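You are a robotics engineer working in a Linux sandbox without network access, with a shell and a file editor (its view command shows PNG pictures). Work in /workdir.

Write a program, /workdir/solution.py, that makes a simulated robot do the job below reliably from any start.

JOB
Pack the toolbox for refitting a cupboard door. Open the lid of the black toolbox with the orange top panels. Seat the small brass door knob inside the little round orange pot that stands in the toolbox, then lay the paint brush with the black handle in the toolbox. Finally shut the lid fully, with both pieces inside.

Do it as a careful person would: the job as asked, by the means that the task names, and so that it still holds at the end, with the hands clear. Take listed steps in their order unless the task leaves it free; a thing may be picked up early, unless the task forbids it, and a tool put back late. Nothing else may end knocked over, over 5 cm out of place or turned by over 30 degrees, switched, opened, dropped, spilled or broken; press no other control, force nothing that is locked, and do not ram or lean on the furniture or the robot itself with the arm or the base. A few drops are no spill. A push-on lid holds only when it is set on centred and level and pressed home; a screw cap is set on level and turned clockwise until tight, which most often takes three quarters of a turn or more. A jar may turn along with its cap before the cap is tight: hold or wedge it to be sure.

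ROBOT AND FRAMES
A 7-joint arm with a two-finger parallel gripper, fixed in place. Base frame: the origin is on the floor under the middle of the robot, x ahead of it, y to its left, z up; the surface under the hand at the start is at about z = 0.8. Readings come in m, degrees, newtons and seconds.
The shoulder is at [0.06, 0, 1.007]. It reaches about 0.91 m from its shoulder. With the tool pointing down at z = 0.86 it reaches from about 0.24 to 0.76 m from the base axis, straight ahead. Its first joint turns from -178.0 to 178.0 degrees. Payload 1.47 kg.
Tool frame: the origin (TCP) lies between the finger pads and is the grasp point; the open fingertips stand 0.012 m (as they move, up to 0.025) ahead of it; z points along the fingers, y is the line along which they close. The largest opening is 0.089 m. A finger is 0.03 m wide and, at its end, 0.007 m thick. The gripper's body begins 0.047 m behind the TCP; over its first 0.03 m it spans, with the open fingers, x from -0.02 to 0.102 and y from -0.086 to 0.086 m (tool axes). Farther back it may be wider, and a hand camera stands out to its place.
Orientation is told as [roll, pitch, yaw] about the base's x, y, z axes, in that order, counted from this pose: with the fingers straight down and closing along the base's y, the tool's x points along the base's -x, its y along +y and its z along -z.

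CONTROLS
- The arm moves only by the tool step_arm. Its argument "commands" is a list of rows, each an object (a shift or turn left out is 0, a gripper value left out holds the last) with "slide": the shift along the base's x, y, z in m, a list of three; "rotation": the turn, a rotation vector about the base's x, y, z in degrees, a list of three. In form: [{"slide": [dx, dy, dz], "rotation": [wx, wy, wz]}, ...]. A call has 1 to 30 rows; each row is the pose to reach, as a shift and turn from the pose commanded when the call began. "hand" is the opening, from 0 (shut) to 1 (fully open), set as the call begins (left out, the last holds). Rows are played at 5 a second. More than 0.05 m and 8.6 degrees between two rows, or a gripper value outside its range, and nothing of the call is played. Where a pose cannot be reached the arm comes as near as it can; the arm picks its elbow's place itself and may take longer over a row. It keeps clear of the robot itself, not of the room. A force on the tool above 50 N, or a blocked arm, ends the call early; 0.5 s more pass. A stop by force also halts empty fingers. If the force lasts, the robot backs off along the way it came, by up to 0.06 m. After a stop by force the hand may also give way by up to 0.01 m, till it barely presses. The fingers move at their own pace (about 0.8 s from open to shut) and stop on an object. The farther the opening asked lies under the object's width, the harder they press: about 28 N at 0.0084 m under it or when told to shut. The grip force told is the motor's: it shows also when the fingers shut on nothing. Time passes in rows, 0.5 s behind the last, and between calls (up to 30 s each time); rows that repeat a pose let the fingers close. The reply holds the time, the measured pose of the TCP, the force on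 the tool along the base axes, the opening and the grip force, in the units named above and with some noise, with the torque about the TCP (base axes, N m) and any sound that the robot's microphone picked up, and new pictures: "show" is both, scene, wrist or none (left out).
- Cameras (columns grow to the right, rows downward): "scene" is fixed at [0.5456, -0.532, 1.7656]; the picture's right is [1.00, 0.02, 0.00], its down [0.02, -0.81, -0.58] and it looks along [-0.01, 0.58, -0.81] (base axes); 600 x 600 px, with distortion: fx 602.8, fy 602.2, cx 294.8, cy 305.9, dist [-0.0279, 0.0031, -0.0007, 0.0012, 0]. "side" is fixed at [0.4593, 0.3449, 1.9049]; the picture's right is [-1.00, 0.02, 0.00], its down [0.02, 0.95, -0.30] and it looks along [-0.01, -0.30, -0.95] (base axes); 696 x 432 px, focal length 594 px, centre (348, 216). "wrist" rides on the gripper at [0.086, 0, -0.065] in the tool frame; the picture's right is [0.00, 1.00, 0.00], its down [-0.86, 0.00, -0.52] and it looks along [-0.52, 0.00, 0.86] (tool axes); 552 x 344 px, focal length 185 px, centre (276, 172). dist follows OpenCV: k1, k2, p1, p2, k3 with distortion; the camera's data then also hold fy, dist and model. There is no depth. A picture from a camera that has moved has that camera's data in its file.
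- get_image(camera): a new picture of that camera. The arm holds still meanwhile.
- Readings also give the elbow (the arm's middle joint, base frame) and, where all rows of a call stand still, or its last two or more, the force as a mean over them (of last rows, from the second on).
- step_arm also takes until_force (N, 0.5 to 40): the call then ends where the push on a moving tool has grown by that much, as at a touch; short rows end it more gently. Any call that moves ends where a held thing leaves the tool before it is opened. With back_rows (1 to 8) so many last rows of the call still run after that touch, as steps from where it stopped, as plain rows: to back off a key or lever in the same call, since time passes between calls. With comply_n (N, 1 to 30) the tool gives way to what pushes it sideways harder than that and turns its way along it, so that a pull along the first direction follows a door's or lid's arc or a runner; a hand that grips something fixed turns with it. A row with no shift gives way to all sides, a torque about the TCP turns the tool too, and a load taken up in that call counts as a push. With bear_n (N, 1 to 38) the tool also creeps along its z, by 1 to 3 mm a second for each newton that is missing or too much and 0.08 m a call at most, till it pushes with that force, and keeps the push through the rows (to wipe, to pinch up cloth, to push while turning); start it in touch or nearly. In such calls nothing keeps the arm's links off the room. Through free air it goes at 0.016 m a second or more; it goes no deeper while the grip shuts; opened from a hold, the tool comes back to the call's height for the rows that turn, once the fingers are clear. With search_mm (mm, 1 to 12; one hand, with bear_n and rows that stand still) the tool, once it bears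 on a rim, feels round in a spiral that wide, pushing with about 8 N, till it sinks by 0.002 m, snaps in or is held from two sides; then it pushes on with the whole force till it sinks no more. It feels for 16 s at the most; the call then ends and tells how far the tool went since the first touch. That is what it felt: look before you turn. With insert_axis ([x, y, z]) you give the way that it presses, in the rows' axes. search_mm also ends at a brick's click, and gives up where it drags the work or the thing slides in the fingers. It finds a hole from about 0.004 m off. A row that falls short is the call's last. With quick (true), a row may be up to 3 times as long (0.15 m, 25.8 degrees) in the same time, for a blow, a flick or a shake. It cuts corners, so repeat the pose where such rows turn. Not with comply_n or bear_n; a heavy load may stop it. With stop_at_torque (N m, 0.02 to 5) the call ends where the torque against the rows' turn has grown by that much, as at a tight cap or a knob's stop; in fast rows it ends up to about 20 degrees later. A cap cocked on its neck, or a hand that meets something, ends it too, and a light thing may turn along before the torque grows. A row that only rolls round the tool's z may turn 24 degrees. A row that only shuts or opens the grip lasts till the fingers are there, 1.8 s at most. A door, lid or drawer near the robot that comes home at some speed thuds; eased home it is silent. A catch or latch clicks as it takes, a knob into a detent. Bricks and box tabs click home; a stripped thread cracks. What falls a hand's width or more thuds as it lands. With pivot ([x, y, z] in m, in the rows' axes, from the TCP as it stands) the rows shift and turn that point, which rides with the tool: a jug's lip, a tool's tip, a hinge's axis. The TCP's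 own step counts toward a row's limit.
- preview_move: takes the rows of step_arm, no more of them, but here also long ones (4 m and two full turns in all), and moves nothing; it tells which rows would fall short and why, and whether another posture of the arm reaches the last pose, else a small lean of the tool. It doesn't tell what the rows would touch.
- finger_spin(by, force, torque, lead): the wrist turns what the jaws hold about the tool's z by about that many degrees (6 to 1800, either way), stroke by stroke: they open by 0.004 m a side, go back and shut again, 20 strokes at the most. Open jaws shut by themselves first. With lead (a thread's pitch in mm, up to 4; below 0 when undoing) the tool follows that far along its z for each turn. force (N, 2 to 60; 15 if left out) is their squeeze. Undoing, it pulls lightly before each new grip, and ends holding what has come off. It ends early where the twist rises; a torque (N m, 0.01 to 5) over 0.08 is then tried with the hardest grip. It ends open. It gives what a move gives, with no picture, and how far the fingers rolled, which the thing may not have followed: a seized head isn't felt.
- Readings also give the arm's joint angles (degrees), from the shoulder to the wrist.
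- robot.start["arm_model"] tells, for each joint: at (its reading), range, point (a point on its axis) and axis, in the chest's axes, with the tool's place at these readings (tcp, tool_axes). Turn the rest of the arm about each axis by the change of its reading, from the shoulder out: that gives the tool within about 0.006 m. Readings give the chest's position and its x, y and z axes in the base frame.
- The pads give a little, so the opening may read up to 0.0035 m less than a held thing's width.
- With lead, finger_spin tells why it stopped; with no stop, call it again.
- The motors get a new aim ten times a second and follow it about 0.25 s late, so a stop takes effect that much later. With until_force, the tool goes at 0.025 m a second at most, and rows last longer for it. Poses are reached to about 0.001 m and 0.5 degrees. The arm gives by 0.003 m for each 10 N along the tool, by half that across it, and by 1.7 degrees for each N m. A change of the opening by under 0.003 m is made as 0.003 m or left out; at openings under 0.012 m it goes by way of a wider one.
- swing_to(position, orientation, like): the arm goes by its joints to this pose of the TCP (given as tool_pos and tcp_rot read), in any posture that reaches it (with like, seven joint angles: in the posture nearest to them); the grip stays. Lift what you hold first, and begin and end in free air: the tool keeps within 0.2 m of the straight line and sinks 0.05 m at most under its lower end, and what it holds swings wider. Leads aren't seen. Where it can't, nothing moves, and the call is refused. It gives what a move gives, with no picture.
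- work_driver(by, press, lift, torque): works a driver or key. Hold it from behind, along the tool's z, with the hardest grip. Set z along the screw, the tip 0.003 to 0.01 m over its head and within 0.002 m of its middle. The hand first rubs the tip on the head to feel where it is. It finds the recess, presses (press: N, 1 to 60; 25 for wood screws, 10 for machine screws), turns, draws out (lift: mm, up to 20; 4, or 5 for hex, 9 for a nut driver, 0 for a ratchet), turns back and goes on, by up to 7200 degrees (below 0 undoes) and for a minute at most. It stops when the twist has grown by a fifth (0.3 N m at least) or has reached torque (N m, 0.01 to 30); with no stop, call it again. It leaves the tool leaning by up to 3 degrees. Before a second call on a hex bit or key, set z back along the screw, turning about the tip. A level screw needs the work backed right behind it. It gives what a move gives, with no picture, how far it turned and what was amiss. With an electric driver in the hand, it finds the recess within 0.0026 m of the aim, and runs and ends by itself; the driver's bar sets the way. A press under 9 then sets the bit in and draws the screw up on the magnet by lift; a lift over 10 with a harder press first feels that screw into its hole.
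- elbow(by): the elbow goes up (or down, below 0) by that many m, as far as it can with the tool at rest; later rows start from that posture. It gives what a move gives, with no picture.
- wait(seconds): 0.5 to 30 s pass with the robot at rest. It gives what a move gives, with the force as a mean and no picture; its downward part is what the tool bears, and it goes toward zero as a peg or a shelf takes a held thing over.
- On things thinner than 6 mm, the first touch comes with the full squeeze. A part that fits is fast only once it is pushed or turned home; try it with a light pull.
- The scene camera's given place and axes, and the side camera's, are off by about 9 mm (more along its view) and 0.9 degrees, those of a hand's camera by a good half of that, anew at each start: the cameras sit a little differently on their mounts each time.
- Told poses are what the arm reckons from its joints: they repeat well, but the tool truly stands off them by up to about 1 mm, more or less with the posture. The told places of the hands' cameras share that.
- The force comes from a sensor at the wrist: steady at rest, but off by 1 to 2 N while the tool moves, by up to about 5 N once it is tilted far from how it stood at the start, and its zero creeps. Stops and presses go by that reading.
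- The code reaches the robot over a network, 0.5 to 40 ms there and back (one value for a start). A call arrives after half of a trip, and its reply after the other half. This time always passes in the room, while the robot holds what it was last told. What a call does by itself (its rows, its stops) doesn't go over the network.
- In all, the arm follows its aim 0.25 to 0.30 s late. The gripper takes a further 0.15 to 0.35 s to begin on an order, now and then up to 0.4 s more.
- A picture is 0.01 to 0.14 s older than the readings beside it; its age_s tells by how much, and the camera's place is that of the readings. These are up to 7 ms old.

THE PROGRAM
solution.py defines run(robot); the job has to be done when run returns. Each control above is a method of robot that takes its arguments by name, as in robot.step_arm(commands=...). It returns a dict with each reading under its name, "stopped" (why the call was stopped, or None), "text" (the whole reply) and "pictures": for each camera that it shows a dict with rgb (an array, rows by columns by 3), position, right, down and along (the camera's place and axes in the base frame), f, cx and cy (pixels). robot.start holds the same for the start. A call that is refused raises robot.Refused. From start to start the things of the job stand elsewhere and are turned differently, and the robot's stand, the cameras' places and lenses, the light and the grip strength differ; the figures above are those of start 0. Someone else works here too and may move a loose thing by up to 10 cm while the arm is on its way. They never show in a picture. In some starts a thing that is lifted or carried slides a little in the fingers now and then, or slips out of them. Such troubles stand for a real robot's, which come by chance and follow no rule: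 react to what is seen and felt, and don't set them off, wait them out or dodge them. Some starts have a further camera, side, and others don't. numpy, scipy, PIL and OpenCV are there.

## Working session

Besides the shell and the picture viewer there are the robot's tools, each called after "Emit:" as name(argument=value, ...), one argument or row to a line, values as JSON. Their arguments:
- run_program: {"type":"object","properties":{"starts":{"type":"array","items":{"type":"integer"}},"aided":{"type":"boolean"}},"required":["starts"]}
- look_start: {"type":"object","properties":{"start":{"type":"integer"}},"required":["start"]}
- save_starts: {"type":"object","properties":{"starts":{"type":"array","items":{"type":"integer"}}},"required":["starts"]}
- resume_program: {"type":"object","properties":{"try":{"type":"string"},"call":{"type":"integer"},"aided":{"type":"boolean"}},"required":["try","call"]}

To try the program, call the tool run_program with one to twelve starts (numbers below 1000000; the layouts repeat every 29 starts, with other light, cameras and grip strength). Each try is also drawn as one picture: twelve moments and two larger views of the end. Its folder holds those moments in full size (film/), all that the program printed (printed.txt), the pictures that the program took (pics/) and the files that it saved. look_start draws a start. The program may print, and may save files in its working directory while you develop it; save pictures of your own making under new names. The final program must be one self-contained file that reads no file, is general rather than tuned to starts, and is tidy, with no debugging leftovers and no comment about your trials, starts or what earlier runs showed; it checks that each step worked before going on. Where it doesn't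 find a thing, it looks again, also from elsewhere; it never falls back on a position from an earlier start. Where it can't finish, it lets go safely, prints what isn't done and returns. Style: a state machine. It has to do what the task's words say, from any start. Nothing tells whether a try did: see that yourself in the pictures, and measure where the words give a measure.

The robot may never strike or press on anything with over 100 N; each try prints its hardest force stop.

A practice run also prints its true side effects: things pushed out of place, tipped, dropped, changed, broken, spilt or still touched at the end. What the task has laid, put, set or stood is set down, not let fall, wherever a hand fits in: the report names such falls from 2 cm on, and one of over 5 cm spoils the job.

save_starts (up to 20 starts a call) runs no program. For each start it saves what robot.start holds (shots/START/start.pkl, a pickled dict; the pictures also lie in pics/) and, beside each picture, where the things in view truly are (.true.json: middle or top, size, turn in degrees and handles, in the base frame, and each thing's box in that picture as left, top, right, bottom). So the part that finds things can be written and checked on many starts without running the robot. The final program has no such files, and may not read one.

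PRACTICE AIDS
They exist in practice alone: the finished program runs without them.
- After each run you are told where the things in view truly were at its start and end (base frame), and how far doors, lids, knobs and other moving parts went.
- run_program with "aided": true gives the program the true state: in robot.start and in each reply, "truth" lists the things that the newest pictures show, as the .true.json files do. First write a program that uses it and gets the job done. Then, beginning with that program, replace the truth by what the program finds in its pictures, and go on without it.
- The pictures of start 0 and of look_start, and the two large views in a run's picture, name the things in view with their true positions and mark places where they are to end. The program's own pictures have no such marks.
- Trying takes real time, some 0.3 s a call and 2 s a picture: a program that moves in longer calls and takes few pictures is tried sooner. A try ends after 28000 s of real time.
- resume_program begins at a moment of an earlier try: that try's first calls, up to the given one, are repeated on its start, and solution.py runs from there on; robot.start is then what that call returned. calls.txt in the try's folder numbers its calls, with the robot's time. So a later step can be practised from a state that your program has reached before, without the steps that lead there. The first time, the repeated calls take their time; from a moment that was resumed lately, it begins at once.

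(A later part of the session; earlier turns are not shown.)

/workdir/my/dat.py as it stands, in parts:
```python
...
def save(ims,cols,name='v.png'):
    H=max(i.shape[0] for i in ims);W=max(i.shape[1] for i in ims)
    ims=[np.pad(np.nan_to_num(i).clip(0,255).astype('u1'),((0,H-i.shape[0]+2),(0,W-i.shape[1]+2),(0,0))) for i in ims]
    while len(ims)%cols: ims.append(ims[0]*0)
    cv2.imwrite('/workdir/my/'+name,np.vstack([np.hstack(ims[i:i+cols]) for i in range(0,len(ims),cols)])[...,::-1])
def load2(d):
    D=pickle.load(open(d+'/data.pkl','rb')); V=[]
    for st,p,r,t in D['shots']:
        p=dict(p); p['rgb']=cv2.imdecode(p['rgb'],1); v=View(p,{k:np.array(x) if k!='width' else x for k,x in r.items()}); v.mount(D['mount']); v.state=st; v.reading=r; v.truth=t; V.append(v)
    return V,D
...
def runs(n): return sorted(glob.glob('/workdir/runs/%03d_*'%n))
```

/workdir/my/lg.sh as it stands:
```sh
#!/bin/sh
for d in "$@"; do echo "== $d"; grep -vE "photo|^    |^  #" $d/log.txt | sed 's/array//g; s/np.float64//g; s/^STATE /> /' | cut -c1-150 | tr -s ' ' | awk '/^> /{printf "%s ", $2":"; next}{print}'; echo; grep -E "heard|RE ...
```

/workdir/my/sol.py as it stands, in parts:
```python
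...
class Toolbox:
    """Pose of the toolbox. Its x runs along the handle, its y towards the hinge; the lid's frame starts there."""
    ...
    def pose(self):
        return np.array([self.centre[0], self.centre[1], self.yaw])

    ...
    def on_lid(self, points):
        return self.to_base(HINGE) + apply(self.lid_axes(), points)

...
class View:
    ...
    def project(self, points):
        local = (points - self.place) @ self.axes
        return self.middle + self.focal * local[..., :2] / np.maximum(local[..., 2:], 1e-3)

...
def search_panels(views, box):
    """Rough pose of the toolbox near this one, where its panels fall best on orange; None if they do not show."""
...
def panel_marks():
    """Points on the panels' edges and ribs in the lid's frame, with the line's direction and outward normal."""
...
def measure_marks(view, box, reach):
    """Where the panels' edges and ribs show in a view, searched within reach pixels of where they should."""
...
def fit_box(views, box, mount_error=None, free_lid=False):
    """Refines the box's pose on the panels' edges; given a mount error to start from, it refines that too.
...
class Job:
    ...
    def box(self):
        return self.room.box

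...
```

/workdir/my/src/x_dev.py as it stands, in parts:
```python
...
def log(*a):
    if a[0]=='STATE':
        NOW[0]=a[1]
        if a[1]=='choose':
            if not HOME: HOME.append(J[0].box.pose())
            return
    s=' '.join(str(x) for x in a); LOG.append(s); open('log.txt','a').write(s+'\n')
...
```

Emit:
run_program(
  starts=[179,182,183,185,186,192,193,195],
  aided=true,
)

```text
start 179: the program ran to its end; ended at 283 s after 178 calls; force stops 0; side effects: none; picture: runs/020_start179/film.png
truly, at the start (base frame, m): toolbox lid middle [0.72, 0.047, 0.935], turned to -0.0 degrees (shut 0.0, open 105.0); cupboard knob middle [0.281, 0.301, 0.817], turned -49.0 degrees; paint brush middle [0.445, 0.041, 0.808], turned 93.0 degrees; toolbox middle [0.72, 0.047, 0.857], turned 94.0 degrees
truly, at the end (base frame, m): toolbox lid middle [0.72, 0.045, 0.935], turned to -0.0 degrees (shut 0.0, open 105.0); cupboard knob middle [0.719, 0.17, 0.827], turned -93.0 degrees; paint brush middle [0.674, 0.015, 0.814], turned -94.0 degrees; toolbox middle [0.72, 0.045, 0.857], turned 93.0 degrees; paint brush middle [0.529, -0.048, 0.808], turned -92.0 degrees; paper strip middle [0.5, -0.028, 0.8], its own corners [[0.564, 0.143, 0.8], [0.429, 0.14, 0.8], [0.436, -0.2, 0.8], [0.571, -0.197, 0.8]], 100% lying open; ultrasonic bath start button middle [0.77, 0.313, 0.881], slid to -0.0 (shut 0.0, open 0.004)
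truly, parts that move: toolbox lid turns from 0 (shut) to 105 (open) degrees: -0 at the start, -0 to 105 on the way, -0 at the end; ultrasonic bath start button slides from 0 (shut) to 4 (open) mm: -0 at the start, -0 to -0 on the way, -0 at the end; fuse tester switch turns from 0 (shut) to 56 (open) degrees: -0 at the start, -0 to -0 on the way, -0 at the end
The toolbox is packed and shut.
551 s real, 283 sim

start 182: the program ran to its end; ended at 273 s after 174 calls; force stops 0; side effects: none; picture: runs/020_start182/film.png
truly, at the start (base frame, m): toolbox lid middle [0.315, -0.351, 0.935], turned to -0.0 degrees (shut 0.0, open 105.0); cupboard knob middle [0.898, -0.182, 0.817], turned -135.0 degrees; paint brush middle [0.606, -0.114, 0.808], turned 132.0 degrees; toolbox middle [0.315, -0.351, 0.857], turned -167.0 degrees
truly, at the end (base frame, m): toolbox lid middle [0.315, -0.351, 0.935], turned to -0.0 degrees (shut 0.0, open 105.0); cupboard knob middle [0.204, -0.373, 0.827], turned 65.0 degrees; paint brush middle [0.349, -0.389, 0.814], turned -166.0 degrees; toolbox middle [0.315, -0.351, 0.857], turned -166.0 degrees; paint brush middle [0.514, -0.12, 0.808], turned 131.0 degrees; paper strip middle [0.548, -0.116, 0.8], its own corners [[0.619, -0.284, 0.8], [0.716, -0.19, 0.8], [0.478, 0.053, 0.8], [0.381, -0.041, 0.8]], 100% lying open; ultrasonic bath start button middle [0.596, -0.554, 0.881], slid to -0.0 (shut 0.0, open 0.004)
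truly, parts that move: toolbox lid turns from 0 (shut) to 105 (open) degrees: -0 at the start, -0 to 105 on the way, -0 at the end; ultrasonic bath start button slides from 0 (shut) to 4 (open) mm: -0 at the start, -0 to -0 on the way, -0 at the end; fuse tester switch turns from 0 (shut) to 56 (open) degrees: -0 at the start, -0 to -0 on the way, -0 at the end
The toolbox is packed and shut.
510 s real, 273 sim

start 183: the program ran to its end; ended at 570 s after 382 calls; force stops 0; side effects: none; picture: runs/020_start183/film.png
truly, at the start (base frame, m): toolbox lid middle [0.821, -0.069, 0.935], turned to -0.0 degrees (shut 0.0, open 105.0); cupboard knob middle [0.298, 0.324, 0.817], turned 88.0 degrees; paint brush middle [0.455, -0.041, 0.808], turned -88.0 degrees; toolbox middle [0.821, -0.068, 0.857], turned 40.0 degrees; paint kettle middle [0.317, -0.12, 0.843], turned 180.0 degrees; paper sheet middle [0.315, 0.075, 0.8], its own corners [[0.387, 0.192, 0.8], [0.201, 0.153, 0.8], [0.242, -0.043, 0.8], [0.428, -0.003, 0.801]], 100% lying open; stirring stick middle [0.34, 0.105, 0.803], turned -109.0 degrees; stirring stick middle [0.304, 0.117, 0.803], turned -109.0 degrees; paper strip middle [0.493, -0.03, 0.8], its own corners [[0.561, 0.14, 0.8], [0.426, 0.14, 0.8], [0.425, -0.2, 0.8], [0.56, -0.2, 0.8]], 100% lying open; stirring stick middle [0.268, 0.129, 0.803], turned -107.0 degrees
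truly, at the end (base frame, m): toolbox lid middle [0.822, -0.067, 0.935], turned to -0.0 degrees (shut 0.0, open 105.0); cupboard knob middle [0.922, 0.004, 0.825], turned 11.0 degrees; paint brush middle [0.792, -0.03, 0.814], turned 48.0 degrees; toolbox middle [0.822, -0.067, 0.857], turned 41.0 degrees; paint brush middle [0.52, -0.051, 0.808], turned -93.0 degrees; paper strip middle [0.493, -0.03, 0.8], its own corners [[0.561, 0.14, 0.8], [0.426, 0.14, 0.8], [0.425, -0.2, 0.8], [0.56, -0.2, 0.8]], 100% lying open
truly, parts that move: toolbox lid turns from 0 (shut) to 105 (open) degrees: -0 at the start, -0 to 105 on the way, -0 at the end; ultrasonic bath start button slides from 0 (shut) to 4 (open) mm: -0 at the start, -0 to -0 on the way, -0 at the end; fuse tester switch turns from 0 (shut) to 56 (open) degrees: -0 at the start, -0 to -0 on the way, -0 at the end; hot air station switch turns from 0 (shut) to 56 (open) degrees: -0 at the start, -0 to -0 on the way, -0 at the end
locate_box: the toolbox does not show where it was
stow: the knob slipped out of the fingers
the knob was not found
Not done: the knob is not packed.
938 s real, 570 sim

start 185: the program ran to its end; ended at 405 s after 200 calls; force stops 0; side effects: none; picture: runs/020_start185/film.png
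truly, at the start (base frame, m): toolbox lid middle [0.455, 0.173, 0.935], turned to -0.0 degrees (shut 0.0, open 105.0); cupboard knob middle [0.914, -0.182, 0.817], turned -31.0 degrees; paint brush middle [0.804, 0.306, 0.808], turned -89.0 degrees; toolbox middle [0.455, 0.173, 0.857], turned 111.0 degrees
truly, at the end (base frame, m): toolbox lid middle [0.455, 0.173, 0.935], turned to -0.0 degrees (shut 0.0, open 105.0); cupboard knob middle [0.411, 0.293, 0.827], turned -72.0 degrees; paint brush middle [0.419, 0.133, 0.814], turned -76.0 degrees; toolbox middle [0.455, 0.173, 0.857], turned 111.0 degrees
truly, parts that move: toolbox lid turns from 0 (shut) to 105 (open) degrees: -0 at the start, -0 to 105 on the way, -0 at the end; ultrasonic bath start button slides from 0 (shut) to 4 (open) mm: -0 at the start, -0 to -0 on the way, -0 at the end; hot air station switch turns from 0 (shut) to 56 (open) degrees: -0 at the start, -0 to -0 on the way, -0 at the end; hot air station heat dial turns from 0 (shut) to 180 (open) degrees: 0 at the start, 0 to 0 on the way, 0 at the end; fuse tester switch turns from 0 (shut) to 56 (open) degrees: -0 at the start, -0 to -0 on the way, -0 at the end
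fetch: the brush is not where it was
fetch: the brush is not where it was
fetch: the brush is not where it was
The toolbox is packed and shut.
765 s real, 405 sim

start 186: the program ran to its end; ended at 297 s after 184 calls; force stops 0; side effects: none; picture: runs/020_start186/film.png
truly, at the start (base frame, m): toolbox lid middle [0.731, -0.072, 0.935], turned to -0.0 degrees (shut 0.0, open 105.0); cupboard knob middle [0.404, 0.161, 0.817], turned -138.0 degrees; paint brush middle [0.447, -0.179, 0.808], turned -87.0 degrees; toolbox middle [0.731, -0.072, 0.857], turned 100.0 degrees
truly, at the end (base frame, m): toolbox lid middle [0.731, -0.08, 0.935], turned to -0.0 degrees (shut 0.0, open 105.0); cupboard knob middle [0.706, 0.046, 0.827], turned -131.0 degrees; paint brush middle [0.671, -0.066, 0.814], turned -77.0 degrees; toolbox middle [0.731, -0.08, 0.857], turned 103.0 degrees; ultrasonic bath start button middle [0.77, 0.213, 0.881], slid to -0.0 (shut 0.0, open 0.004); paint brush middle [0.516, -0.149, 0.808], turned -91.0 degrees; paper strip middle [0.488, -0.129, 0.8], its own corners [[0.55, 0.043, 0.8], [0.415, 0.039, 0.8], [0.425, -0.301, 0.8], [0.56, -0.297, 0.8]], 100% lying open
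truly, parts that move: toolbox lid turns from 0 (shut) to 105 (open) degrees: -0 at the start, -0 to 105 on the way, -0 at the end; ultrasonic bath start button slides from 0 (shut) to 4 (open) mm: -0 at the start, -0 to -0 on the way, -0 at the end; fuse tester switch turns from 0 (shut) to 56 (open) degrees: -0 at the start, -0 to -0 on the way, -0 at the end
The toolbox is packed and shut.
583 s real, 297 sim

start 192: the program ran to its end; ended at 305 s after 162 calls; force stops 0; side effects: none; picture: runs/020_start192/film.png
truly, at the start (base frame, m): toolbox lid middle [0.438, 0.185, 0.935], turned to -0.0 degrees (shut 0.0, open 105.0); cupboard knob middle [0.815, -0.212, 0.817], turned -126.0 degrees; paint brush middle [0.795, 0.191, 0.808], turned 92.0 degrees; toolbox middle [0.438, 0.185, 0.857], turned 126.0 degrees
truly, at the end (base frame, m): toolbox lid middle [0.438, 0.185, 0.935], turned to -0.0 degrees (shut 0.0, open 105.0); cupboard knob middle [0.375, 0.295, 0.827], turned 12.0 degrees; paint brush middle [0.398, 0.157, 0.814], turned 134.0 degrees; toolbox middle [0.438, 0.185, 0.857], turned 126.0 degrees
truly, parts that move: toolbox lid turns from 0 (shut) to 105 (open) degrees: -0 at the start, -0 to 105 on the way, -0 at the end; ultrasonic bath start button slides from 0 (shut) to 4 (open) mm: -0 at the start, -0 to -0 on the way, -0 at the end; hot air station switch turns from 0 (shut) to 56 (open) degrees: -0 at the start, -0 to -0 on the way, -0 at the end; hot air station heat dial turns from 0 (shut) to 180 (open) degrees: 0 at the start, 0 to 0 on the way, 0 at the end; fuse tester switch turns from 0 (shut) to 56 (open) degrees: -0 at the start, -0 to -0 on the way, -0 at the end
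fetch: the brush slipped out of the fingers
The toolbox is packed and shut.
629 s real, 305 sim

start 193: the program ran to its end; ended at 312 s after 161 calls; force stops 0; side effects: none; picture: runs/020_start193/film.png
truly, at the start (base frame, m): toolbox lid middle [0.513, 0.119, 0.935], turned to -0.0 degrees (shut 0.0, open 105.0); cupboard knob middle [0.819, -0.157, 0.817], turned -163.0 degrees; paint brush middle [0.799, 0.287, 0.808], turned -85.0 degrees; toolbox middle [0.513, 0.119, 0.857], turned 84.0 degrees; ultrasonic bath plug middle [0.292, -0.32, 0.93], turned 90.0 degrees; ultrasonic bath start button middle [0.48, -0.163, 0.881], slid to -0.0 (shut 0.0, open 0.004)
truly, at the end (base frame, m): toolbox lid middle [0.515, 0.119, 0.935], turned to -0.0 degrees (shut 0.0, open 105.0); cupboard knob middle [0.539, 0.24, 0.827], turned -21.0 degrees; paint brush middle [0.458, 0.101, 0.814], turned 82.0 degrees; toolbox middle [0.515, 0.119, 0.857], turned 84.0 degrees; paint brush middle [0.73, 0.201, 0.808], turned 87.0 degrees; ultrasonic bath start button middle [0.48, -0.163, 0.881], slid to -0.0 (shut 0.0, open 0.004); paper strip middle [0.757, 0.18, 0.8], its own corners [[0.689, 0.01, 0.8], [0.824, 0.01, 0.8], [0.825, 0.35, 0.8], [0.69, 0.35, 0.8]], 100% lying open
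truly, parts that move: toolbox lid turns from 0 (shut) to 105 (open) degrees: -0 at the start, -0 to 105 on the way, -0 at the end; ultrasonic bath start button slides from 0 (shut) to 4 (open) mm: -0 at the start, -0 to -0 on the way, -0 at the end; fuse tester switch turns from 0 (shut) to 56 (open) degrees: -0 at the start, -0 to -0 on the way, -0 at the end; hot air station switch turns from 0 (shut) to 56 (open) degrees: -0 at the start, -0 to -0 on the way, -0 at the end; hot air station heat dial turns from 0 (shut) to 180 (open) degrees: 0 at the start, 0 to 0 on the way, 0 at the end
fetch: the brush slipped out of the fingers
The toolbox is packed and shut.
614 s real, 312 sim

start 195: the program ran to its end; ended at 389 s after 275 calls; force stops 0; side effects: none; picture: runs/020_start195/film.png
truly, at the start (base frame, m): toolbox lid middle [0.754, -0.003, 0.935], turned to -0.0 degrees (shut 0.0, open 105.0); cupboard knob middle [0.269, 0.261, 0.817], turned -33.0 degrees; paint brush middle [0.446, 0.044, 0.808], turned 96.0 degrees; toolbox middle [0.754, -0.003, 0.857], turned -103.0 degrees; stirring stick middle [0.304, 0.117, 0.803], turned -109.0 degrees; stirring stick middle [0.268, 0.129, 0.803], turned -107.0 degrees; stirring stick middle [0.34, 0.105, 0.803], turned -109.0 degrees; finished tray middle [0.52, 0.41, 0.82], turned -90.0 degrees; paper sheet middle [0.315, 0.075, 0.8], its own corners [[0.387, 0.192, 0.8], [0.201, 0.153, 0.8], [0.242, -0.043, 0.8], [0.428, -0.003, 0.801]], 100% lying open
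truly, at the end (base frame, m): toolbox lid middle [0.752, -0.001, 0.935], turned to -0.0 degrees (shut 0.0, open 105.0); cupboard knob middle [0.722, -0.123, 0.825], turned -87.0 degrees; paint brush middle [0.801, 0.016, 0.814], turned -100.0 degrees; toolbox middle [0.753, -0.001, 0.857], turned -101.0 degrees; paint brush middle [0.522, -0.052, 0.808], turned -93.0 degrees; paper strip middle [0.495, -0.03, 0.8], its own corners [[0.563, 0.139, 0.8], [0.428, 0.14, 0.8], [0.427, -0.2, 0.8], [0.561, -0.201, 0.8]], 100% lying open
truly, parts that move: toolbox lid turns from 0 (shut) to 105 (open) degrees: -0 at the start, -0 to 105 on the way, -0 at the end; ultrasonic bath start button slides from 0 (shut) to 4 (open) mm: -0 at the start, -0 to -0 on the way, -0 at the end; fuse tester switch turns from 0 (shut) to 56 (open) degrees: -0 at the start, -0 to -0 on the way, -0 at the end; hot air station switch turns from 0 (shut) to 56 (open) degrees: -0 at the start, -0 to -0 on the way, -0 at the end
fetch: the knob slipped out of the fingers
the knob was not found
Not done: the knob is not packed.
704 s real, 389 sim
```

```bash
cd /workdir/my; ./lg.sh /workdir/runs/020_start183 /workdir/runs/020_start195 | cut -c1-200
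```

```text
== /workdir/runs/020_start183
survey: prepare: direct the knob 0.06092348395734171
direct the brush 0.18589066323880193
open_lid: grip [ 0. 0. 15. -25. 0.]
inspect: pot [ 0.125 -0.007 0.806] True share 0.0 brush False
fetch: shut_lid: grip [ 0. 0. 15. -25. 0.]
locate_box: located None
located None
SETBACK locate_box the toolbox does not show where it was
recover: locate_box: located (([-0. , -0. , -0.003]), (0.1358848133095705))
prepare: slide_box: drag 8 [ 0.821 -0.07 0.685] [ 0.805 -0.038 0.074] [ 0. 0. 30. -15. 0.]
locate_box: located (([-0. , -0. , 0.01]), (0.2810382319127112))
prepare: direct the knob 1.3922541519724798
direct the brush 0.5317586404484753
open_lid: grip [ 0. 0. 30. 0. 0.]
inspect: pot [ 0.128 -0.008 0.806] True share 0.0 brush False
fetch: search the knob [0.3 0.324 0.8 ] (([0.299, 0.328, 0.8 ]), None)
pick the knob [0.308 0.328 0.844] pitch/roll [30. 0.] cost 1.6 [ 0. -0.001 0. ]
stow: SETBACK stow the knob slipped out of the fingers
recover: inspect: pot [ 0.128 -0.007 0.806] True share 0.0 brush False
fetch: search the knob [ 0.916 -0.036 0.8 ] None
search the knob [0.844 0.052 0.8 ] None
search the knob [ 0.844 -0.14 0.8 ] None
search the knob [0.652 0.052 0.8 ] None
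search the knob [ 0.652 -0.14 0.8 ] None
search the knob [0.844 0.244 0.8 ] None
search the knob [ 0.844 -0.332 0.8 ] None
search the knob [0.652 0.244 0.8 ] None
search the knob [ 0.652 -0.332 0.8 ] None
search the knob [0.46 0.052 0.8 ] None
search the knob [ 0.46 -0.14 0.8 ] None
search the knob [0.844 0.436 0.8 ] None
search the knob [ 0.844 -0.524 0.8 ] None
search the knob [0.46 0.244 0.8 ] None
search the knob [0.652 0.436 0.8 ] None
search the knob [ 0.46 -0.332 0.8 ] None
search the knob [ 0.652 -0.524 0.8 ] None
search the knob [ 0.268 -0.14 0.8 ] None
search the knob [0.46 0.436 0.8 ] None
search the knob [ 0.46 -0.524 0.8 ] None
search the knob [0.268 0.244 0.8 ] (([0.294, 0.379, 0.8 ]), None)
search the knob [0.294 0.379 0.8 ] (([0.295, 0.374, 0.8 ]), (2.130164553847303))
pick the knob [0.287 0.37 0.831] pitch/roll [30. 0.] cost 1.7 [-0.006 0.001 0. ]
stow: stow the knob [54. 0.] pot shift None
short of place [ 0. -0. -0.001]
inspect: pot [ 0.126 -0.012 0.806] True share 0.0912965 brush False
fetch: search the knob [ 0.919 -0.033 0.806] None
search the knob [0.844 0.052 0.8 ] None
search the knob [ 0.844 -0.14 0.8 ] None
search the knob [0.652 0.052 0.8 ] None
search the knob [0.844 0.244 0.8 ] None
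search the knob [ 0.652 -0.14 0.8 ] None
search the knob [ 0.844 -0.332 0.8 ] None
search the knob [0.652 0.244 0.8 ] None
search the knob [ 0.652 -0.332 0.8 ] None
search the knob [0.46 0.052 0.8 ] None
search the knob [ 0.46 -0.14 0.8 ] None
search the knob [0.844 0.436 0.8 ] None
search the knob [ 0.844 -0.524 0.8 ] None
search the knob [0.46 0.244 0.8 ] None
search the knob [0.652 0.436 0.8 ] None
search the knob [ 0.46 -0.332 0.8 ] None
search the knob [ 0.652 -0.524 0.8 ] None
search the knob [0.46 0.436 0.8 ] None
search the knob [ 0.268 -0.14 0.8 ] None
search the knob [ 0.46 -0.524 0.8 ] None
search the knob [0.268 0.244 0.8 ] None
search the knob [0.652 0.628 0.8 ] None
search the knob [ 0.268 -0.332 0.8 ] None
search the knob [0.268 0.436 0.8 ] None
search the knob [0.46 0.628 0.8 ] None
fetch: search the brush [ 0.453 -0.042 0.8 ] (([ 0.453, -0.038, 0.8 ]), None)
pick the brush [0.452 0.001 0.828] pitch/roll [10. 0.] cost 0.6 0 [0. 0. 0.]
stow: stow the brush [0. 0.048 0.122] [ 10. -14.] pot shift None
short of place [ 0.001 -0. 0.002]
inspect: pot [ 0.127 -0.012 0.806] True share 0.07458951 brush True
shut_lid: grip [ 0. 0. 30. 0. 0.]
locate_box: located (([ 0., 0., -0.]), (-0.018686381718127504))
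return_box: drag 8 [ 0.804 -0.038 0.081] [ 0.821 -0.07 0.685] [ 0. 0. 30. -15. 0.]
locate_box: located (([ 0. , 0.002, -0.019]), (0.08533249360350624))
return_box: finish: 
  #139 t224 step_arm 6 {} [0.327 0.329 0.933] w0.0208 F [-0.6  0.5  1.4] stopped in row 6: the held thing left the tool; the commanded pose is now the measured 
  #352 t535 step_arm 30 {'until_force': 22} [ 0.799 -0.068  0.989] w0.0160 F [-0.5  2.4  0.5]  heard: thud
== /workdir/runs/020_start195
survey: prepare: slide_box: drag 16 [ 0.754 -0.002 4.492] [ 0.802 -0.002 3.183] [ 0. 180. 30. 0. 0.]
locate_box: located (([ 0.001, -0. , -0.004]), (0.04366338609241859))
prepare: direct the knob 0.009309401725557165
direct the brush 0.0
open_lid: grip [ 0. 180. 42. 0. 0.]
inspect: pot [ 0.128 -0.003 0.806] True share 0.0 brush False
fetch: search the knob [0.267 0.264 0.8 ] (([0.271, 0.262, 0.8 ]), None)
pick the knob [0.274 0.261 0.846] pitch/roll [10. 0.] cost 0.1 [ 0.001 -0. 0. ]
SETBACK fetch the knob slipped out of the fingers
recover: inspect: pot [ 0.128 -0.003 0.806] True share 0.0 brush False
fetch: search the knob [0.279 0.26 0.8 ] (([0.278, 0.3 , 0.8 ]), None)
pick the knob [0.281 0.3 0.846] pitch/roll [10. 0.] cost 0.1 [0.001 0.001 0. ]
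stow: stow the knob [10. 0.] pot shift [-0.001 -0.002 0. ]
short of place [ 0. 0. -0.002]
inspect: pot [ 0.129 -0.006 0.806] True share 0.0548622 brush False
fetch: search the knob [ 0.672 -0.005 0.806] None
search the knob [0.652 0.052 0.8 ] None
search the knob [ 0.652 -0.14 0.8 ] None
search the knob [0.844 0.052 0.8 ] None
search the knob [0.46 0.052 0.8 ] None
search the knob [ 0.844 -0.14 0.8 ] None
search the knob [0.652 0.244 0.8 ] None
search the knob [ 0.46 -0.14 0.8 ] None
search the knob [0.844 0.244 0.8 ] None
search the knob [0.46 0.244 0.8 ] None
search the knob [ 0.652 -0.332 0.8 ] None
search the knob [ 0.844 -0.332 0.8 ] None
search the knob [ 0.46 -0.332 0.8 ] None
search the knob [ 0.268 -0.14 0.8 ] None
search the knob [0.652 0.436 0.8 ] None
search the knob [0.844 0.436 0.8 ] None
search the knob [0.268 0.244 0.8 ] None
search the knob [0.46 0.436 0.8 ] None
search the knob [ 0.268 -0.332 0.8 ] None
search the knob [ 0.652 -0.524 0.8 ] None
search the knob [ 0.844 -0.524 0.8 ] None
search the knob [ 0.46 -0.524 0.8 ] None
search the knob [0.268 0.436 0.8 ] None
search the knob [0.652 0.628 0.8 ] None
search the knob [0.46 0.628 0.8 ] None
fetch: search the brush [0.442 0.045 0.8 ] (([0.446, 0.045, 0.8 ]), None)
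pick the brush [0.449 0.022 0.83 ] pitch/roll [30. 0.] cost 0.7 1 [0. 0. 0.]
stow: stow the brush [-0.025 0.044 0. ] [30. 14.] pot shift None
short of place [-0. 0. 0.002]
inspect: pot [ 0.129 -0.008 0.806] True share 0.066634126 brush True
shut_lid: grip [ 0. 180. 42. 0. 0.]
locate_box: located (([-0., 0., -0.]), (-0.10673583002623298))
return_box: drag 16 [ 0.802 -0.002 3.18 ] [ 0.754 -0.002 4.492] [ 0. 180. 15. 15. 0.]
locate_box: located (([-0.002, 0.002, 0.002]), (0.013392581303254842))
return_box: finish: 
  #103 t142 step_arm 6 {} [0.279 0.26  0.915] w0.0000 F [-0.3  0.9 -0.7] stopped in row 5: the held thing left the tool; the commanded pose is now the measured 
```

```bash
cd /workdir/my; cat > sh.py <<'E'
from dat import *
# sh.py dir idx... : show shots
d=glob.glob('/workdir/runs/*'+sys.argv[1])[-1]; V,D=load2(d); I=[int(a) for a in sys.argv[2:]]
for i in I: print(i,V[i].state,[(t['name'],np.round(t['centre'],3).tolist(),{k:v for k,v in t.items() if k in('size','turn','tilt')}) for t in V[i].truth or [] if 'knob' in t['name']])
save([V[i].rgb for i in I],2)
E
cat > ph.sh <<'E'
#!/bin/sh
grep -E "photo|STATE|SETB" /workdir/runs/*$1/log.txt | sed -E 's/ +#[0-9]+ photo / /; s/STATE /|/' | tr -d '\n' | cut -c60-; echo
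E
chmod +x ph.sh; ./ph.sh 020_start195;./ph.sh 020_start183; grep -A14 "pick the knob" /workdir/runs/020_start183/log.txt | cut -c1-220 | head -16; python - <<'E'
from dat import *
V,D=load2('/workdir/runs/020_start195'); print([t for t in V[31].truth if 'knob' in t['name']])
E
```

```text
0|prepare|slide_box 21|locate_box 22 23|prepare|open_lid 24 25|inspect 26 27|fetch 28 29SETBACK fetch the knob slipped out of the fingers|recover|inspect 30 31|fetch 32 33|stow 34|inspect 35 36|fetch 37 38 39 40 41 42 43 44 45 46 47 48 49 50 51 52 53 54 55 56 57 58 59 60 61|fetch 62 63|stow 64|inspect 65 66|shut_lid 67|locate_box 68 69|return_box 70|locate_box 71 72|return_box|finish

0|prepare|open_lid 21 22|inspect 23 24|fetch|shut_lid 25|locate_box 26 27 28 29SETBACK locate_box the toolbox does not show where it was|recover|locate_box 30 31|prepare|slide_box 32|locate_box 33 34|prepare|open_lid 35 36|inspect 37 38|fetch 39 40|stowSETBACK stow the knob slipped out of the fingers|recover|inspect 41 42|fetch 43 44 45 46 47 48 49 50 51 52 53 54 55 56 57 58 59 60 61 62 63 64 65|stow 66|inspect 67 68|fetch 69 70 71 72 73 74 75 76 77 78 79 80 81 82 83 84 85 86 87 88 89 90 91 92 93|fetch 94 95|stow 96|inspect 97 98|shut_lid 99|locate_box 100 101|return_box 102|locate_box 103 104|return_box|finish

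pick the knob [0.308 0.328 0.844] pitch/roll [30.  0.] cost 1.6  [ 0.    -0.001  0.   ]
  #137 t221 step_arm 3 {'until_force': 6} [0.308 0.327 0.844] w0.0560 F [-0.1  0.6  1.4] 
  #138 t223 step_arm 1 {'hand': 0.0} [0.308 0.327 0.845] w0.0320 F [-0.2  0.5  1.5] 
  #139 t224 step_arm 6 {} [0.327 0.329 0.933] w0.0208 F [-0.6  0.5  1.4] stopped in row 6: the held thing left the tool; the commanded pose is now the measured one heard: thud
STATE stow
SETBACK stow the knob slipped out of the fingers
STATE recover
STATE inspect
  #145 t238 step_arm 1 {'hand': 1.0} [ 0.683 -0.111  1.02 ] w0.0888 F [ 0.3  0.5 -0.1] 
  #146 photo 41
  #148 photo 42
pot [ 0.128 -0.007  0.806] True share 0.0 brush False
STATE fetch
  #150 photo 43
search the knob [ 0.916 -0.036  0.8  ] None
--
[{'name': 'cupboard knob', 'centre': [0.277, 0.301, 0.815], 'size': [0.032, 0.03, 0.035], 'yaw': -14.0, 'tilt': 90, 'foot_top_z': [0.793, 0.837]}]
```

```bash
cd /workdir/my; python sh.py 020_start195 32 33 34 35 36 37; cp v.png v1.png;  python sh.py 020_start183 26 27 64 65 67 68
```

```text
32 fetch [('cupboard knob', [0.277, 0.301, 0.815], {'size': [0.032, 0.03, 0.035], 'tilt': 90})]
33 fetch [('cupboard knob', [0.277, 0.301, 0.815], {'size': [0.032, 0.03, 0.035], 'tilt': 90})]
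34 stow [('cupboard knob', [0.676, -0.004, 0.973], {'size': [0.032, 0.03, 0.035], 'tilt': 90})]
35 inspect [('cupboard knob', [0.677, -0.001, 0.825], {'size': [0.032, 0.03, 0.035], 'tilt': 90})]
36 inspect [('cupboard knob', [0.677, -0.001, 0.825], {'size': [0.032, 0.03, 0.035], 'tilt': 90})]
37 fetch [('cupboard knob', [0.677, -0.001, 0.825], {'size': [0.032, 0.03, 0.035], 'tilt': 90})]
26 locate_box [('cupboard knob', [0.298, 0.324, 0.817], {'size': [0.032, 0.03, 0.035], 'tilt': 0})]
27 locate_box [('cupboard knob', [0.298, 0.324, 0.817], {'size': [0.032, 0.03, 0.035], 'tilt': 0})]
64 fetch [('cupboard knob', [0.293, 0.374, 0.815], {'size': [0.032, 0.03, 0.035], 'tilt': 90})]
65 fetch [('cupboard knob', [0.293, 0.374, 0.815], {'size': [0.032, 0.03, 0.035], 'tilt': 90})]
67 inspect [('cupboard knob', [0.928, -0.04, 0.825], {'size': [0.032, 0.03, 0.035], 'tilt': 90})]
68 inspect [('cupboard knob', [0.928, -0.04, 0.825], {'size': [0.032, 0.03, 0.035], 'tilt': 90})]
```

View /workdir/my/v1.png

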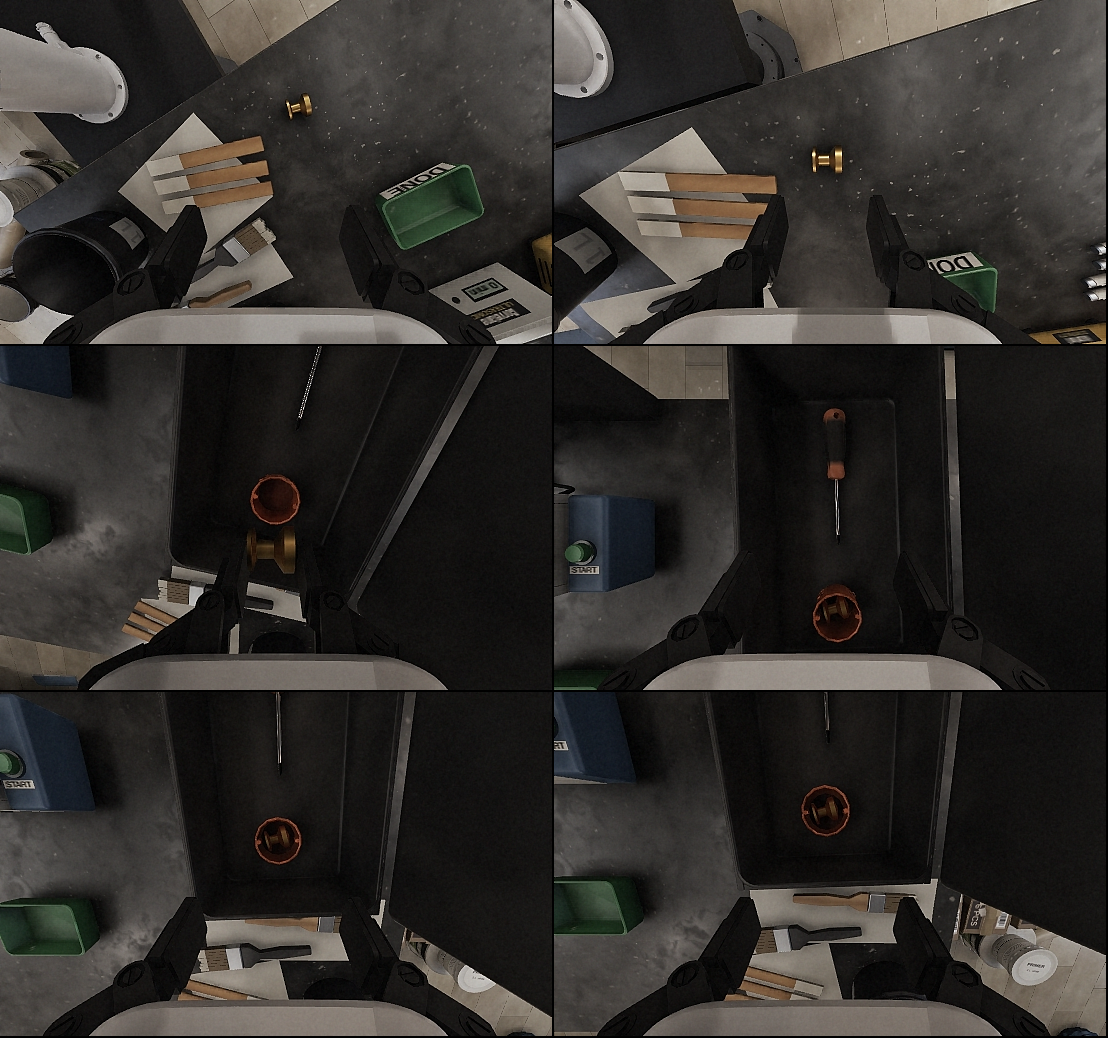

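View /workdir/my/v.png

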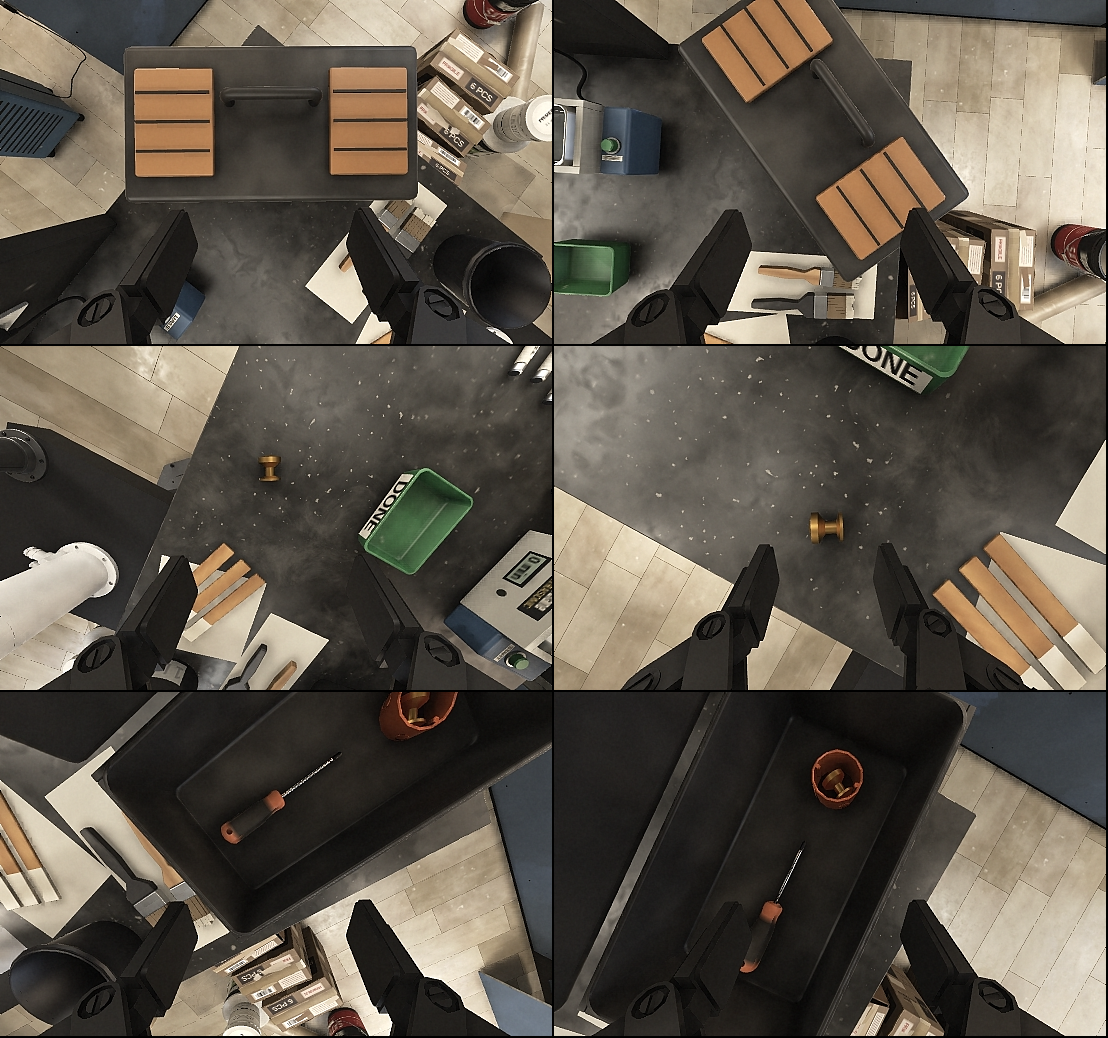

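```bash
cd /workdir/my; ./lg.sh /workdir/runs/020_start185 /workdir/runs/020_start186 /workdir/runs/020_start192 /workdir/runs/020_start193 | cut -c1-170 | grep -vE "^direct"; cat > t34.py <<'E'
from dat import *
V,D=load2('/workdir/runs/020_start183'); box=Toolbox(*D['home'])
b=search_panels(V[26:28],box); print(b and b.pose()-box.pose())
for b0 in (b,box):
    r=fit_box(V[26:28],b0,free_lid=True)[0]; print(r and (r.pose()-box.pose(),r.lid))
for d in runs(17)+runs(18)+runs(19)+runs(20):
    V,D=load2(d); T=[t for v in V if v.state=='inspect' for t in v.truth or [] if 'knob' in t['name']]
    if T: print(d[-3:],T[-1].get('tilt'),T[-1]['centre'][2],end='; ')
E
python t34.py
```

```text
== /workdir/runs/020_start185
survey: prepare: direct the knob None
fetch: search the knob [ 0.915 -0.18 0.8 ] (([ 0.916, -0.184, 0.8 ]), None)
pick the knob [ 0.903 -0.177 0.839] pitch/roll [54. 0.] cost 0.6 [-0.002 0. 0. ]
park: park the knob [ 0.609 -0.247 0.84 ] 0.6698522246365547
short of place [ 0. 0. -0.001]
prepare: direct the knob 0.0
fetch: search the brush [0.804 0.306 0.8 ] (([0.804, 0.307, 0.8 ]), None)
pick the brush [0.792 0.336 0.834] pitch/roll [-10. -24.] cost 1.5 0 None
SETBACK fetch the brush is not where it was
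recover: locate_box: located (([ 0.001, -0. , -0.001]), (0.027684585334215306))
prepare: direct the knob 0.0
fetch: search the brush [0.804 0.307 0.8 ] (([0.804, 0.306, 0.8 ]), None)
pick the brush [0.792 0.335 0.834] pitch/roll [10. 24.] cost 1.5 1 None
SETBACK fetch the brush is not where it was
recover: locate_box: located (([-0. , 0. , 0.002]), (-0.0322333572177188))
prepare: direct the knob 0.0
fetch: search the brush [0.804 0.306 0.8 ] (([0.805, 0.306, 0.8 ]), None)
pick the brush [0.792 0.36 0.834] pitch/roll [10. 24.] cost 1.9 3 None
SETBACK fetch the brush is not where it was
recover: locate_box: located (([ 0., 0., -0.]), (-0.11311099219047104))
prepare: direct the knob 0.0
fetch: search the brush [0.805 0.306 0.8 ] (([0.804, 0.306, 0.8 ]), None)
pick the brush [0.791 0.36 0.834] pitch/roll [-10. -24.] cost 1.9 2 [0. 0. 0.]
park: park the brush [ 0.668 -0.095 0.835] 1.1650600428054563
short of place [0. 0. 0.002]
prepare: direct the knob 0.0
open_lid: grip [ 0. 180. 0. -25. 54.]
inspect: pot [ 0.127 -0.003 0.806] True share 0.0 brush False
fetch: search the knob [ 0.604 -0.26 0.8 ] (([ 0.603, -0.26 , 0.8 ]), None)
pick the knob [ 0.605 -0.258 0.846] pitch/roll [10. 0.] cost 0.1 [0.003 0.002 0. ]
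stow: stow the knob [10. 0.] pot shift [0.001 0.001 0. ]
short of place [ 0. 0. -0.003]
inspect: pot [ 0.13 -0.002 0.806] True share 0.8761062 brush False
fetch: search the brush [ 0.724 -0.092 0.8 ] (([ 0.724, -0.091, 0.8 ]), None)
pick the brush [ 0.686 -0.086 0.828] pitch/roll [10. 0.] cost 0.5 0 [0. 0. 0.]
stow: stow the brush [-0.025 0.048 3.019] [10. 14.] pot shift None
short of place [0. 0. 0.001]
inspect: pot [ 0.13 -0.002 0.806] True share 1.0 brush True
shut_lid: grip [ 0. 180. 0. -25. 54.]
locate_box: located (([-0.001, 0.001, 0. ]), (-0.2520204596855798))
finish: 
== /workdir/runs/020_start186
survey: prepare: slide_box: drag 7 [ 0.731 -0.071 1.753] [ 0.795 -0.119 2.276] [ 0. 180. 15. -15. 0.]
locate_box: located (([-0. , 0.001, 0.085]), (-0.26109836169649603))
prepare: direct the knob 0.06092348395734171
open_lid: grip [ 0. 180. 30. 0. 0.]
inspect: pot [ 0.129 -0.006 0.806] True share 6.424902e-20 brush False
fetch: search the knob [0.405 0.162 0.8 ] (([0.404, 0.164, 0.8 ]), None)
pick the knob [0.405 0.167 0.846] pitch/roll [10. 0.] cost 0.1 [0. 0.001 0. ]
stow: stow the knob [10. 0.] pot shift [-0. -0.001 0. ]
short of place [ 0. -0. -0.003]
inspect: pot [ 0.134 -0.003 0.806] True share 0.9562004 brush False
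fetch: search the brush [ 0.447 -0.18 0.8 ] (([ 0.446, -0.181, 0.8 ]), None)
pick the brush [ 0.444 -0.138 0.83 ] pitch/roll [20. 0.] cost 0.9 0 [0. 0. 0.]
stow: stow the brush [0.025 0.052 3.142] [20. 21.] pot shift [-0.001 0.001 0. ]
short of place [0.001 0. 0.001]
inspect: pot [ 0.134 -0.003 0.806] True share 0.964589 brush True
shut_lid: grip [ 0. 180. 30. 0. 0.]
locate_box: located (([-0., -0., -0.]), (-0.11461335782519166))
return_box: drag 7 [ 0.795 -0.119 2.333] [ 0.731 -0.071 1.753] [ 0. 180. 15. -15. 0.]
locate_box: located (([-0. , -0.008, -0.003]), (-0.1353772193630918))
return_box: finish: 
== /workdir/runs/020_start192
survey: prepare: direct the knob 3.030624947463496
fetch: search the brush [0.792 0.192 0.8 ] (([0.796, 0.19 , 0.8 ]), None)
pick the brush [0.794 0.146 0.832] pitch/roll [20. 8.] cost 0.5 0 [0. 0. 0.]
SETBACK fetch the brush slipped out of the fingers
recover: locate_box: located (([-0. , 0.001, 0. ]), (-0.2789591413619556))
prepare: search the brush [0.789 0.134 0.8 ] (([0.799, 0.173, 0.8 ]), None)
fetch: search the brush [0.799 0.173 0.8 ] (([0.8 , 0.173, 0.8 ]), None)
pick the brush [0.793 0.135 0.831] pitch/roll [-10. -8.] cost 0.3 1 [0. 0. 0.]
park: park the brush [ 0.687 -0.129 0.832] 1.1072090732476199
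short of place [0.001 0.001 0.002]
prepare: direct the knob 3.030624947463496
open_lid: grip [ 0. 0. 15. -25. 45.]
inspect: pot [ 0.126 -0.003 0.806] True share 0.0 brush False
fetch: search the knob [ 0.816 -0.216 0.8 ] (([ 0.815, -0.214, 0.8 ]), None)
pick the knob [ 0.808 -0.209 0.844] pitch/roll [20. 24.] cost 3.0 [-0.001 -0.003 0. ]
stow: stow the knob [10. 0.] pot shift [0.006 0.001 0. ]
short of place [ 0. -0. -0.003]
inspect: pot [ 0.124 -0.006 0.806] True share 0.82353795 brush False
fetch: search the brush [ 0.724 -0.116 0.8 ] (([ 0.726, -0.115, 0.8 ]), None)
pick the brush [ 0.694 -0.129 0.826] pitch/roll [0. 0.] cost 0.7 0 [0. 0. 0.]
stow: stow the brush [0. 0.048 0.122] [ 0. -14.] pot shift None
short of place [ 0. -0. 0.001]
inspect: pot [ 0.124 -0.006 0.806] True share 0.82587713 brush True
shut_lid: grip [ 0. 0. 15. -25. 45.]
locate_box: located (([ 0. , -0.001, 0.001]), (-0.0328606762362173))
finish: 
  #56 t80 step_arm 6 {} [0.789 0.134 0.92 ] w0.0000 F [-0.7 -0.4 -0.3] stopped in row 6: the held thing left the tool; the commanded pose is now the measured on
== /workdir/runs/020_start193
survey: prepare: direct the knob 0.593181673501093
fetch: search the brush [0.797 0.285 0.8 ] (([0.799, 0.287, 0.8 ]), None)
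pick the brush [0.789 0.311 0.834] pitch/roll [20. 16.] cost 0.9 1 [0. 0. 0.]
SETBACK fetch the brush slipped out of the fingers
recover: locate_box: located (([-0. , 0.001, 0.001]), (-0.06627578376990308))
prepare: search the brush [0.784 0.303 0.8 ] (([0.8 , 0.287, 0.8 ]), None)
fetch: search the brush [0.8 0.287 0.8 ] (([0.799, 0.286, 0.8 ]), None)
pick the brush [0.789 0.31 0.834] pitch/roll [20. 16.] cost 0.9 1 [0. 0. 0.]
park: park the brush [ 0.615 -0.308 0.835] 1.6293672902951317
short of place [-0. 0. 0.006]
prepare: direct the knob 0.5735817793356556
open_lid: grip [ 0. 0. -30. 0. 0.]
inspect: pot [ 0.125 -0.003 0.806] True share 0.0 brush False
fetch: search the knob [ 0.819 -0.159 0.8 ] (([ 0.818, -0.159, 0.8 ]), None)
pick the knob [ 0.809 -0.159 0.844] pitch/roll [30. 0.] cost 0.8 [0. 0.002 0. ]
stow: stow the knob [20. 0.] pot shift [0.003 0. 0. ]
short of place [-0.001 0.001 -0.003]
inspect: pot [ 0.123 -0.01 0.806] True share 0.7559829 brush False
fetch: search the brush [ 0.604 -0.284 0.8 ] (([ 0.604, -0.284, 0.8 ]), None)
pick the brush [ 0.612 -0.319 0.829] pitch/roll [ 0. -8.] cost 0.8 0 [0. 0. 0.]
stow: stow the brush [-0.025 0.052 0. ] [ 0. -21.] pot shift None
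short of place [-0. -0. 0.]
inspect: pot [ 0.122 -0.009 0.806] True share 0.7809386 brush True
shut_lid: grip [ 0. 0. -30. 0. 0.]
locate_box: located (([ 0.002, -0.001, -0.003]), (-0.19679606674321082))
finish: 
  #55 t82 step_arm 6 {} [0.784 0.303 0.891] w0.0000 F [0.3 0.1 0.3] stopped in row 4: the held thing left the tool; the commanded pose is now the measured one
[ 0.      0.     -0.0524]
None
None
102 0 0.827; 103 0 0.827; 107 0 0.827; 109 0 0.827; 112 0 0.827; 113 0 0.827; 114 0 0.817; 115 0 0.827; 118 0 0.817; 134 90 0.815; 135 0 0.827; 140 0 0.817; 145 0 0.827; 146 0 0.827; 158 0 0.827; 162 0 0.827; 179 0 0.827; 182 0 0.827; 183 90 0.825; 185 0 0.827; 186 0 0.827; 192 0 0.827; 193 0 0.827; 195 90 0.825; 
```

```bash
cd /workdir/my; cat > t35.py <<'E'
from dat import *
V,D=load2('/workdir/runs/020_start183'); box=Toolbox(*D['home'])
print(D['mount'],box.pose())
for i in (19,20,26,27,30,31):
    local,pix,n=measure_marks(V[i],box,3); g=((V[i].project(box.on_lid(local))-pix)*n).sum(1); print(i,len(g),(abs(g)<.7).sum(),np.percentile(g,[10,30,50,70,90]).round(2))
ims=[]
for i in (26,27):
    im=cv2.resize(V[i].rgb,None,fx=2,fy=2); 
    for p in V[i].project(box.on_lid(panel_marks()[0])): cv2.circle(im,tuple(map(int,2*p+.5)),1,(0,255,0),-1)
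    ims.append(im[:450,200:1000])
save(ims,1,'v1.png')
E
python t35.py; grep -B12 -A8 "photo 26" /workdir/runs/020_start183/log.txt | cut -c1-160;  ./ph.sh 020_start185; python sh.py 020_start185 23 24 27 28 31 32 >/dev/null
```

```text
[0.0033 0.003  0.005  0.     0.0099 0.0123] [ 0.8207 -0.0696  0.6874]
19 86 77 [-0.22 -0.1  -0.03  0.11  0.49]
20 81 73 [-0.2  -0.13 -0.05  0.03  0.4 ]
26 92 24 [-1.44  0.11  1.03  1.58  1.84]
27 79 70 [-0.19 -0.08  0.04  0.34  0.79]
30 86 76 [-0.48 -0.07  0.09  0.47  0.62]
31 80 71 [-0.46 -0.32  0.04  0.16  0.73]
STATE fetch
STATE shut_lid
grip [  0.   0.  15. -25.   0.]
  #65 t94 step_arm 1 {'hand': 0.303} [ 0.795 -0.08   0.996] w0.0272 F [ 0.6  0.8 -0.5] 
  #71 photo 25
  #72 t104 step_arm 2 {'until_force': 10} [0.677 0.1   1.038] w0.0272 F [-0.7  1.2  3.5] 
  #73 t106 step_arm 1 {'hand': 0.124} [0.677 0.099 1.038] w0.0156 F [-1.7  1.3  3.4] 
  #74 t120 step_arm 30 {'until_force': 22} [ 0.833 -0.089  0.99 ] w0.0160 F [-2.9  3.5 -2.2] 
  #75 t123 step_arm 1 {'hand': 0.303} [ 0.833 -0.088  0.989] w0.0264 F [-0.6 -0.3  0. ] 
  #76 t124 step_arm 2 {} [ 0.817 -0.086  1.017] w0.0264 F [ 0.1 -0.5  0.2] 
STATE locate_box
  #78 t129 step_arm 1 {'hand': 1.0} [0.752 0.015 1.118] w0.0888 F [-0.7 -0.5 -0.1] 
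  #79 photo 26
  #81 photo 27
located None
  #84 photo 28
  #86 photo 29
located None
SETBACK locate_box the toolbox does not show where it was
STATE recover
STATE locate_box
0|prepare|fetch 21 22|park|prepare|fetch 23 24SETBACK fetch the brush is not where it was|recover|locate_box 25 26|prepare|fetch 27 28SETBACK fetch the brush is not where it was|recover|locate_box 29 30|prepare|fetch 31 32SETBACK fetch the brush is not where it was|recover|locate_box 33 34|prepare|fetch 35 36|park|prepare|open_lid 37 38|inspect 39 40|fetch 41 42|stow 43|inspect 44 45|fetch 46 47|stow 48|inspect 49 50|shut_lid 51|locate_box 52 53|finish
```

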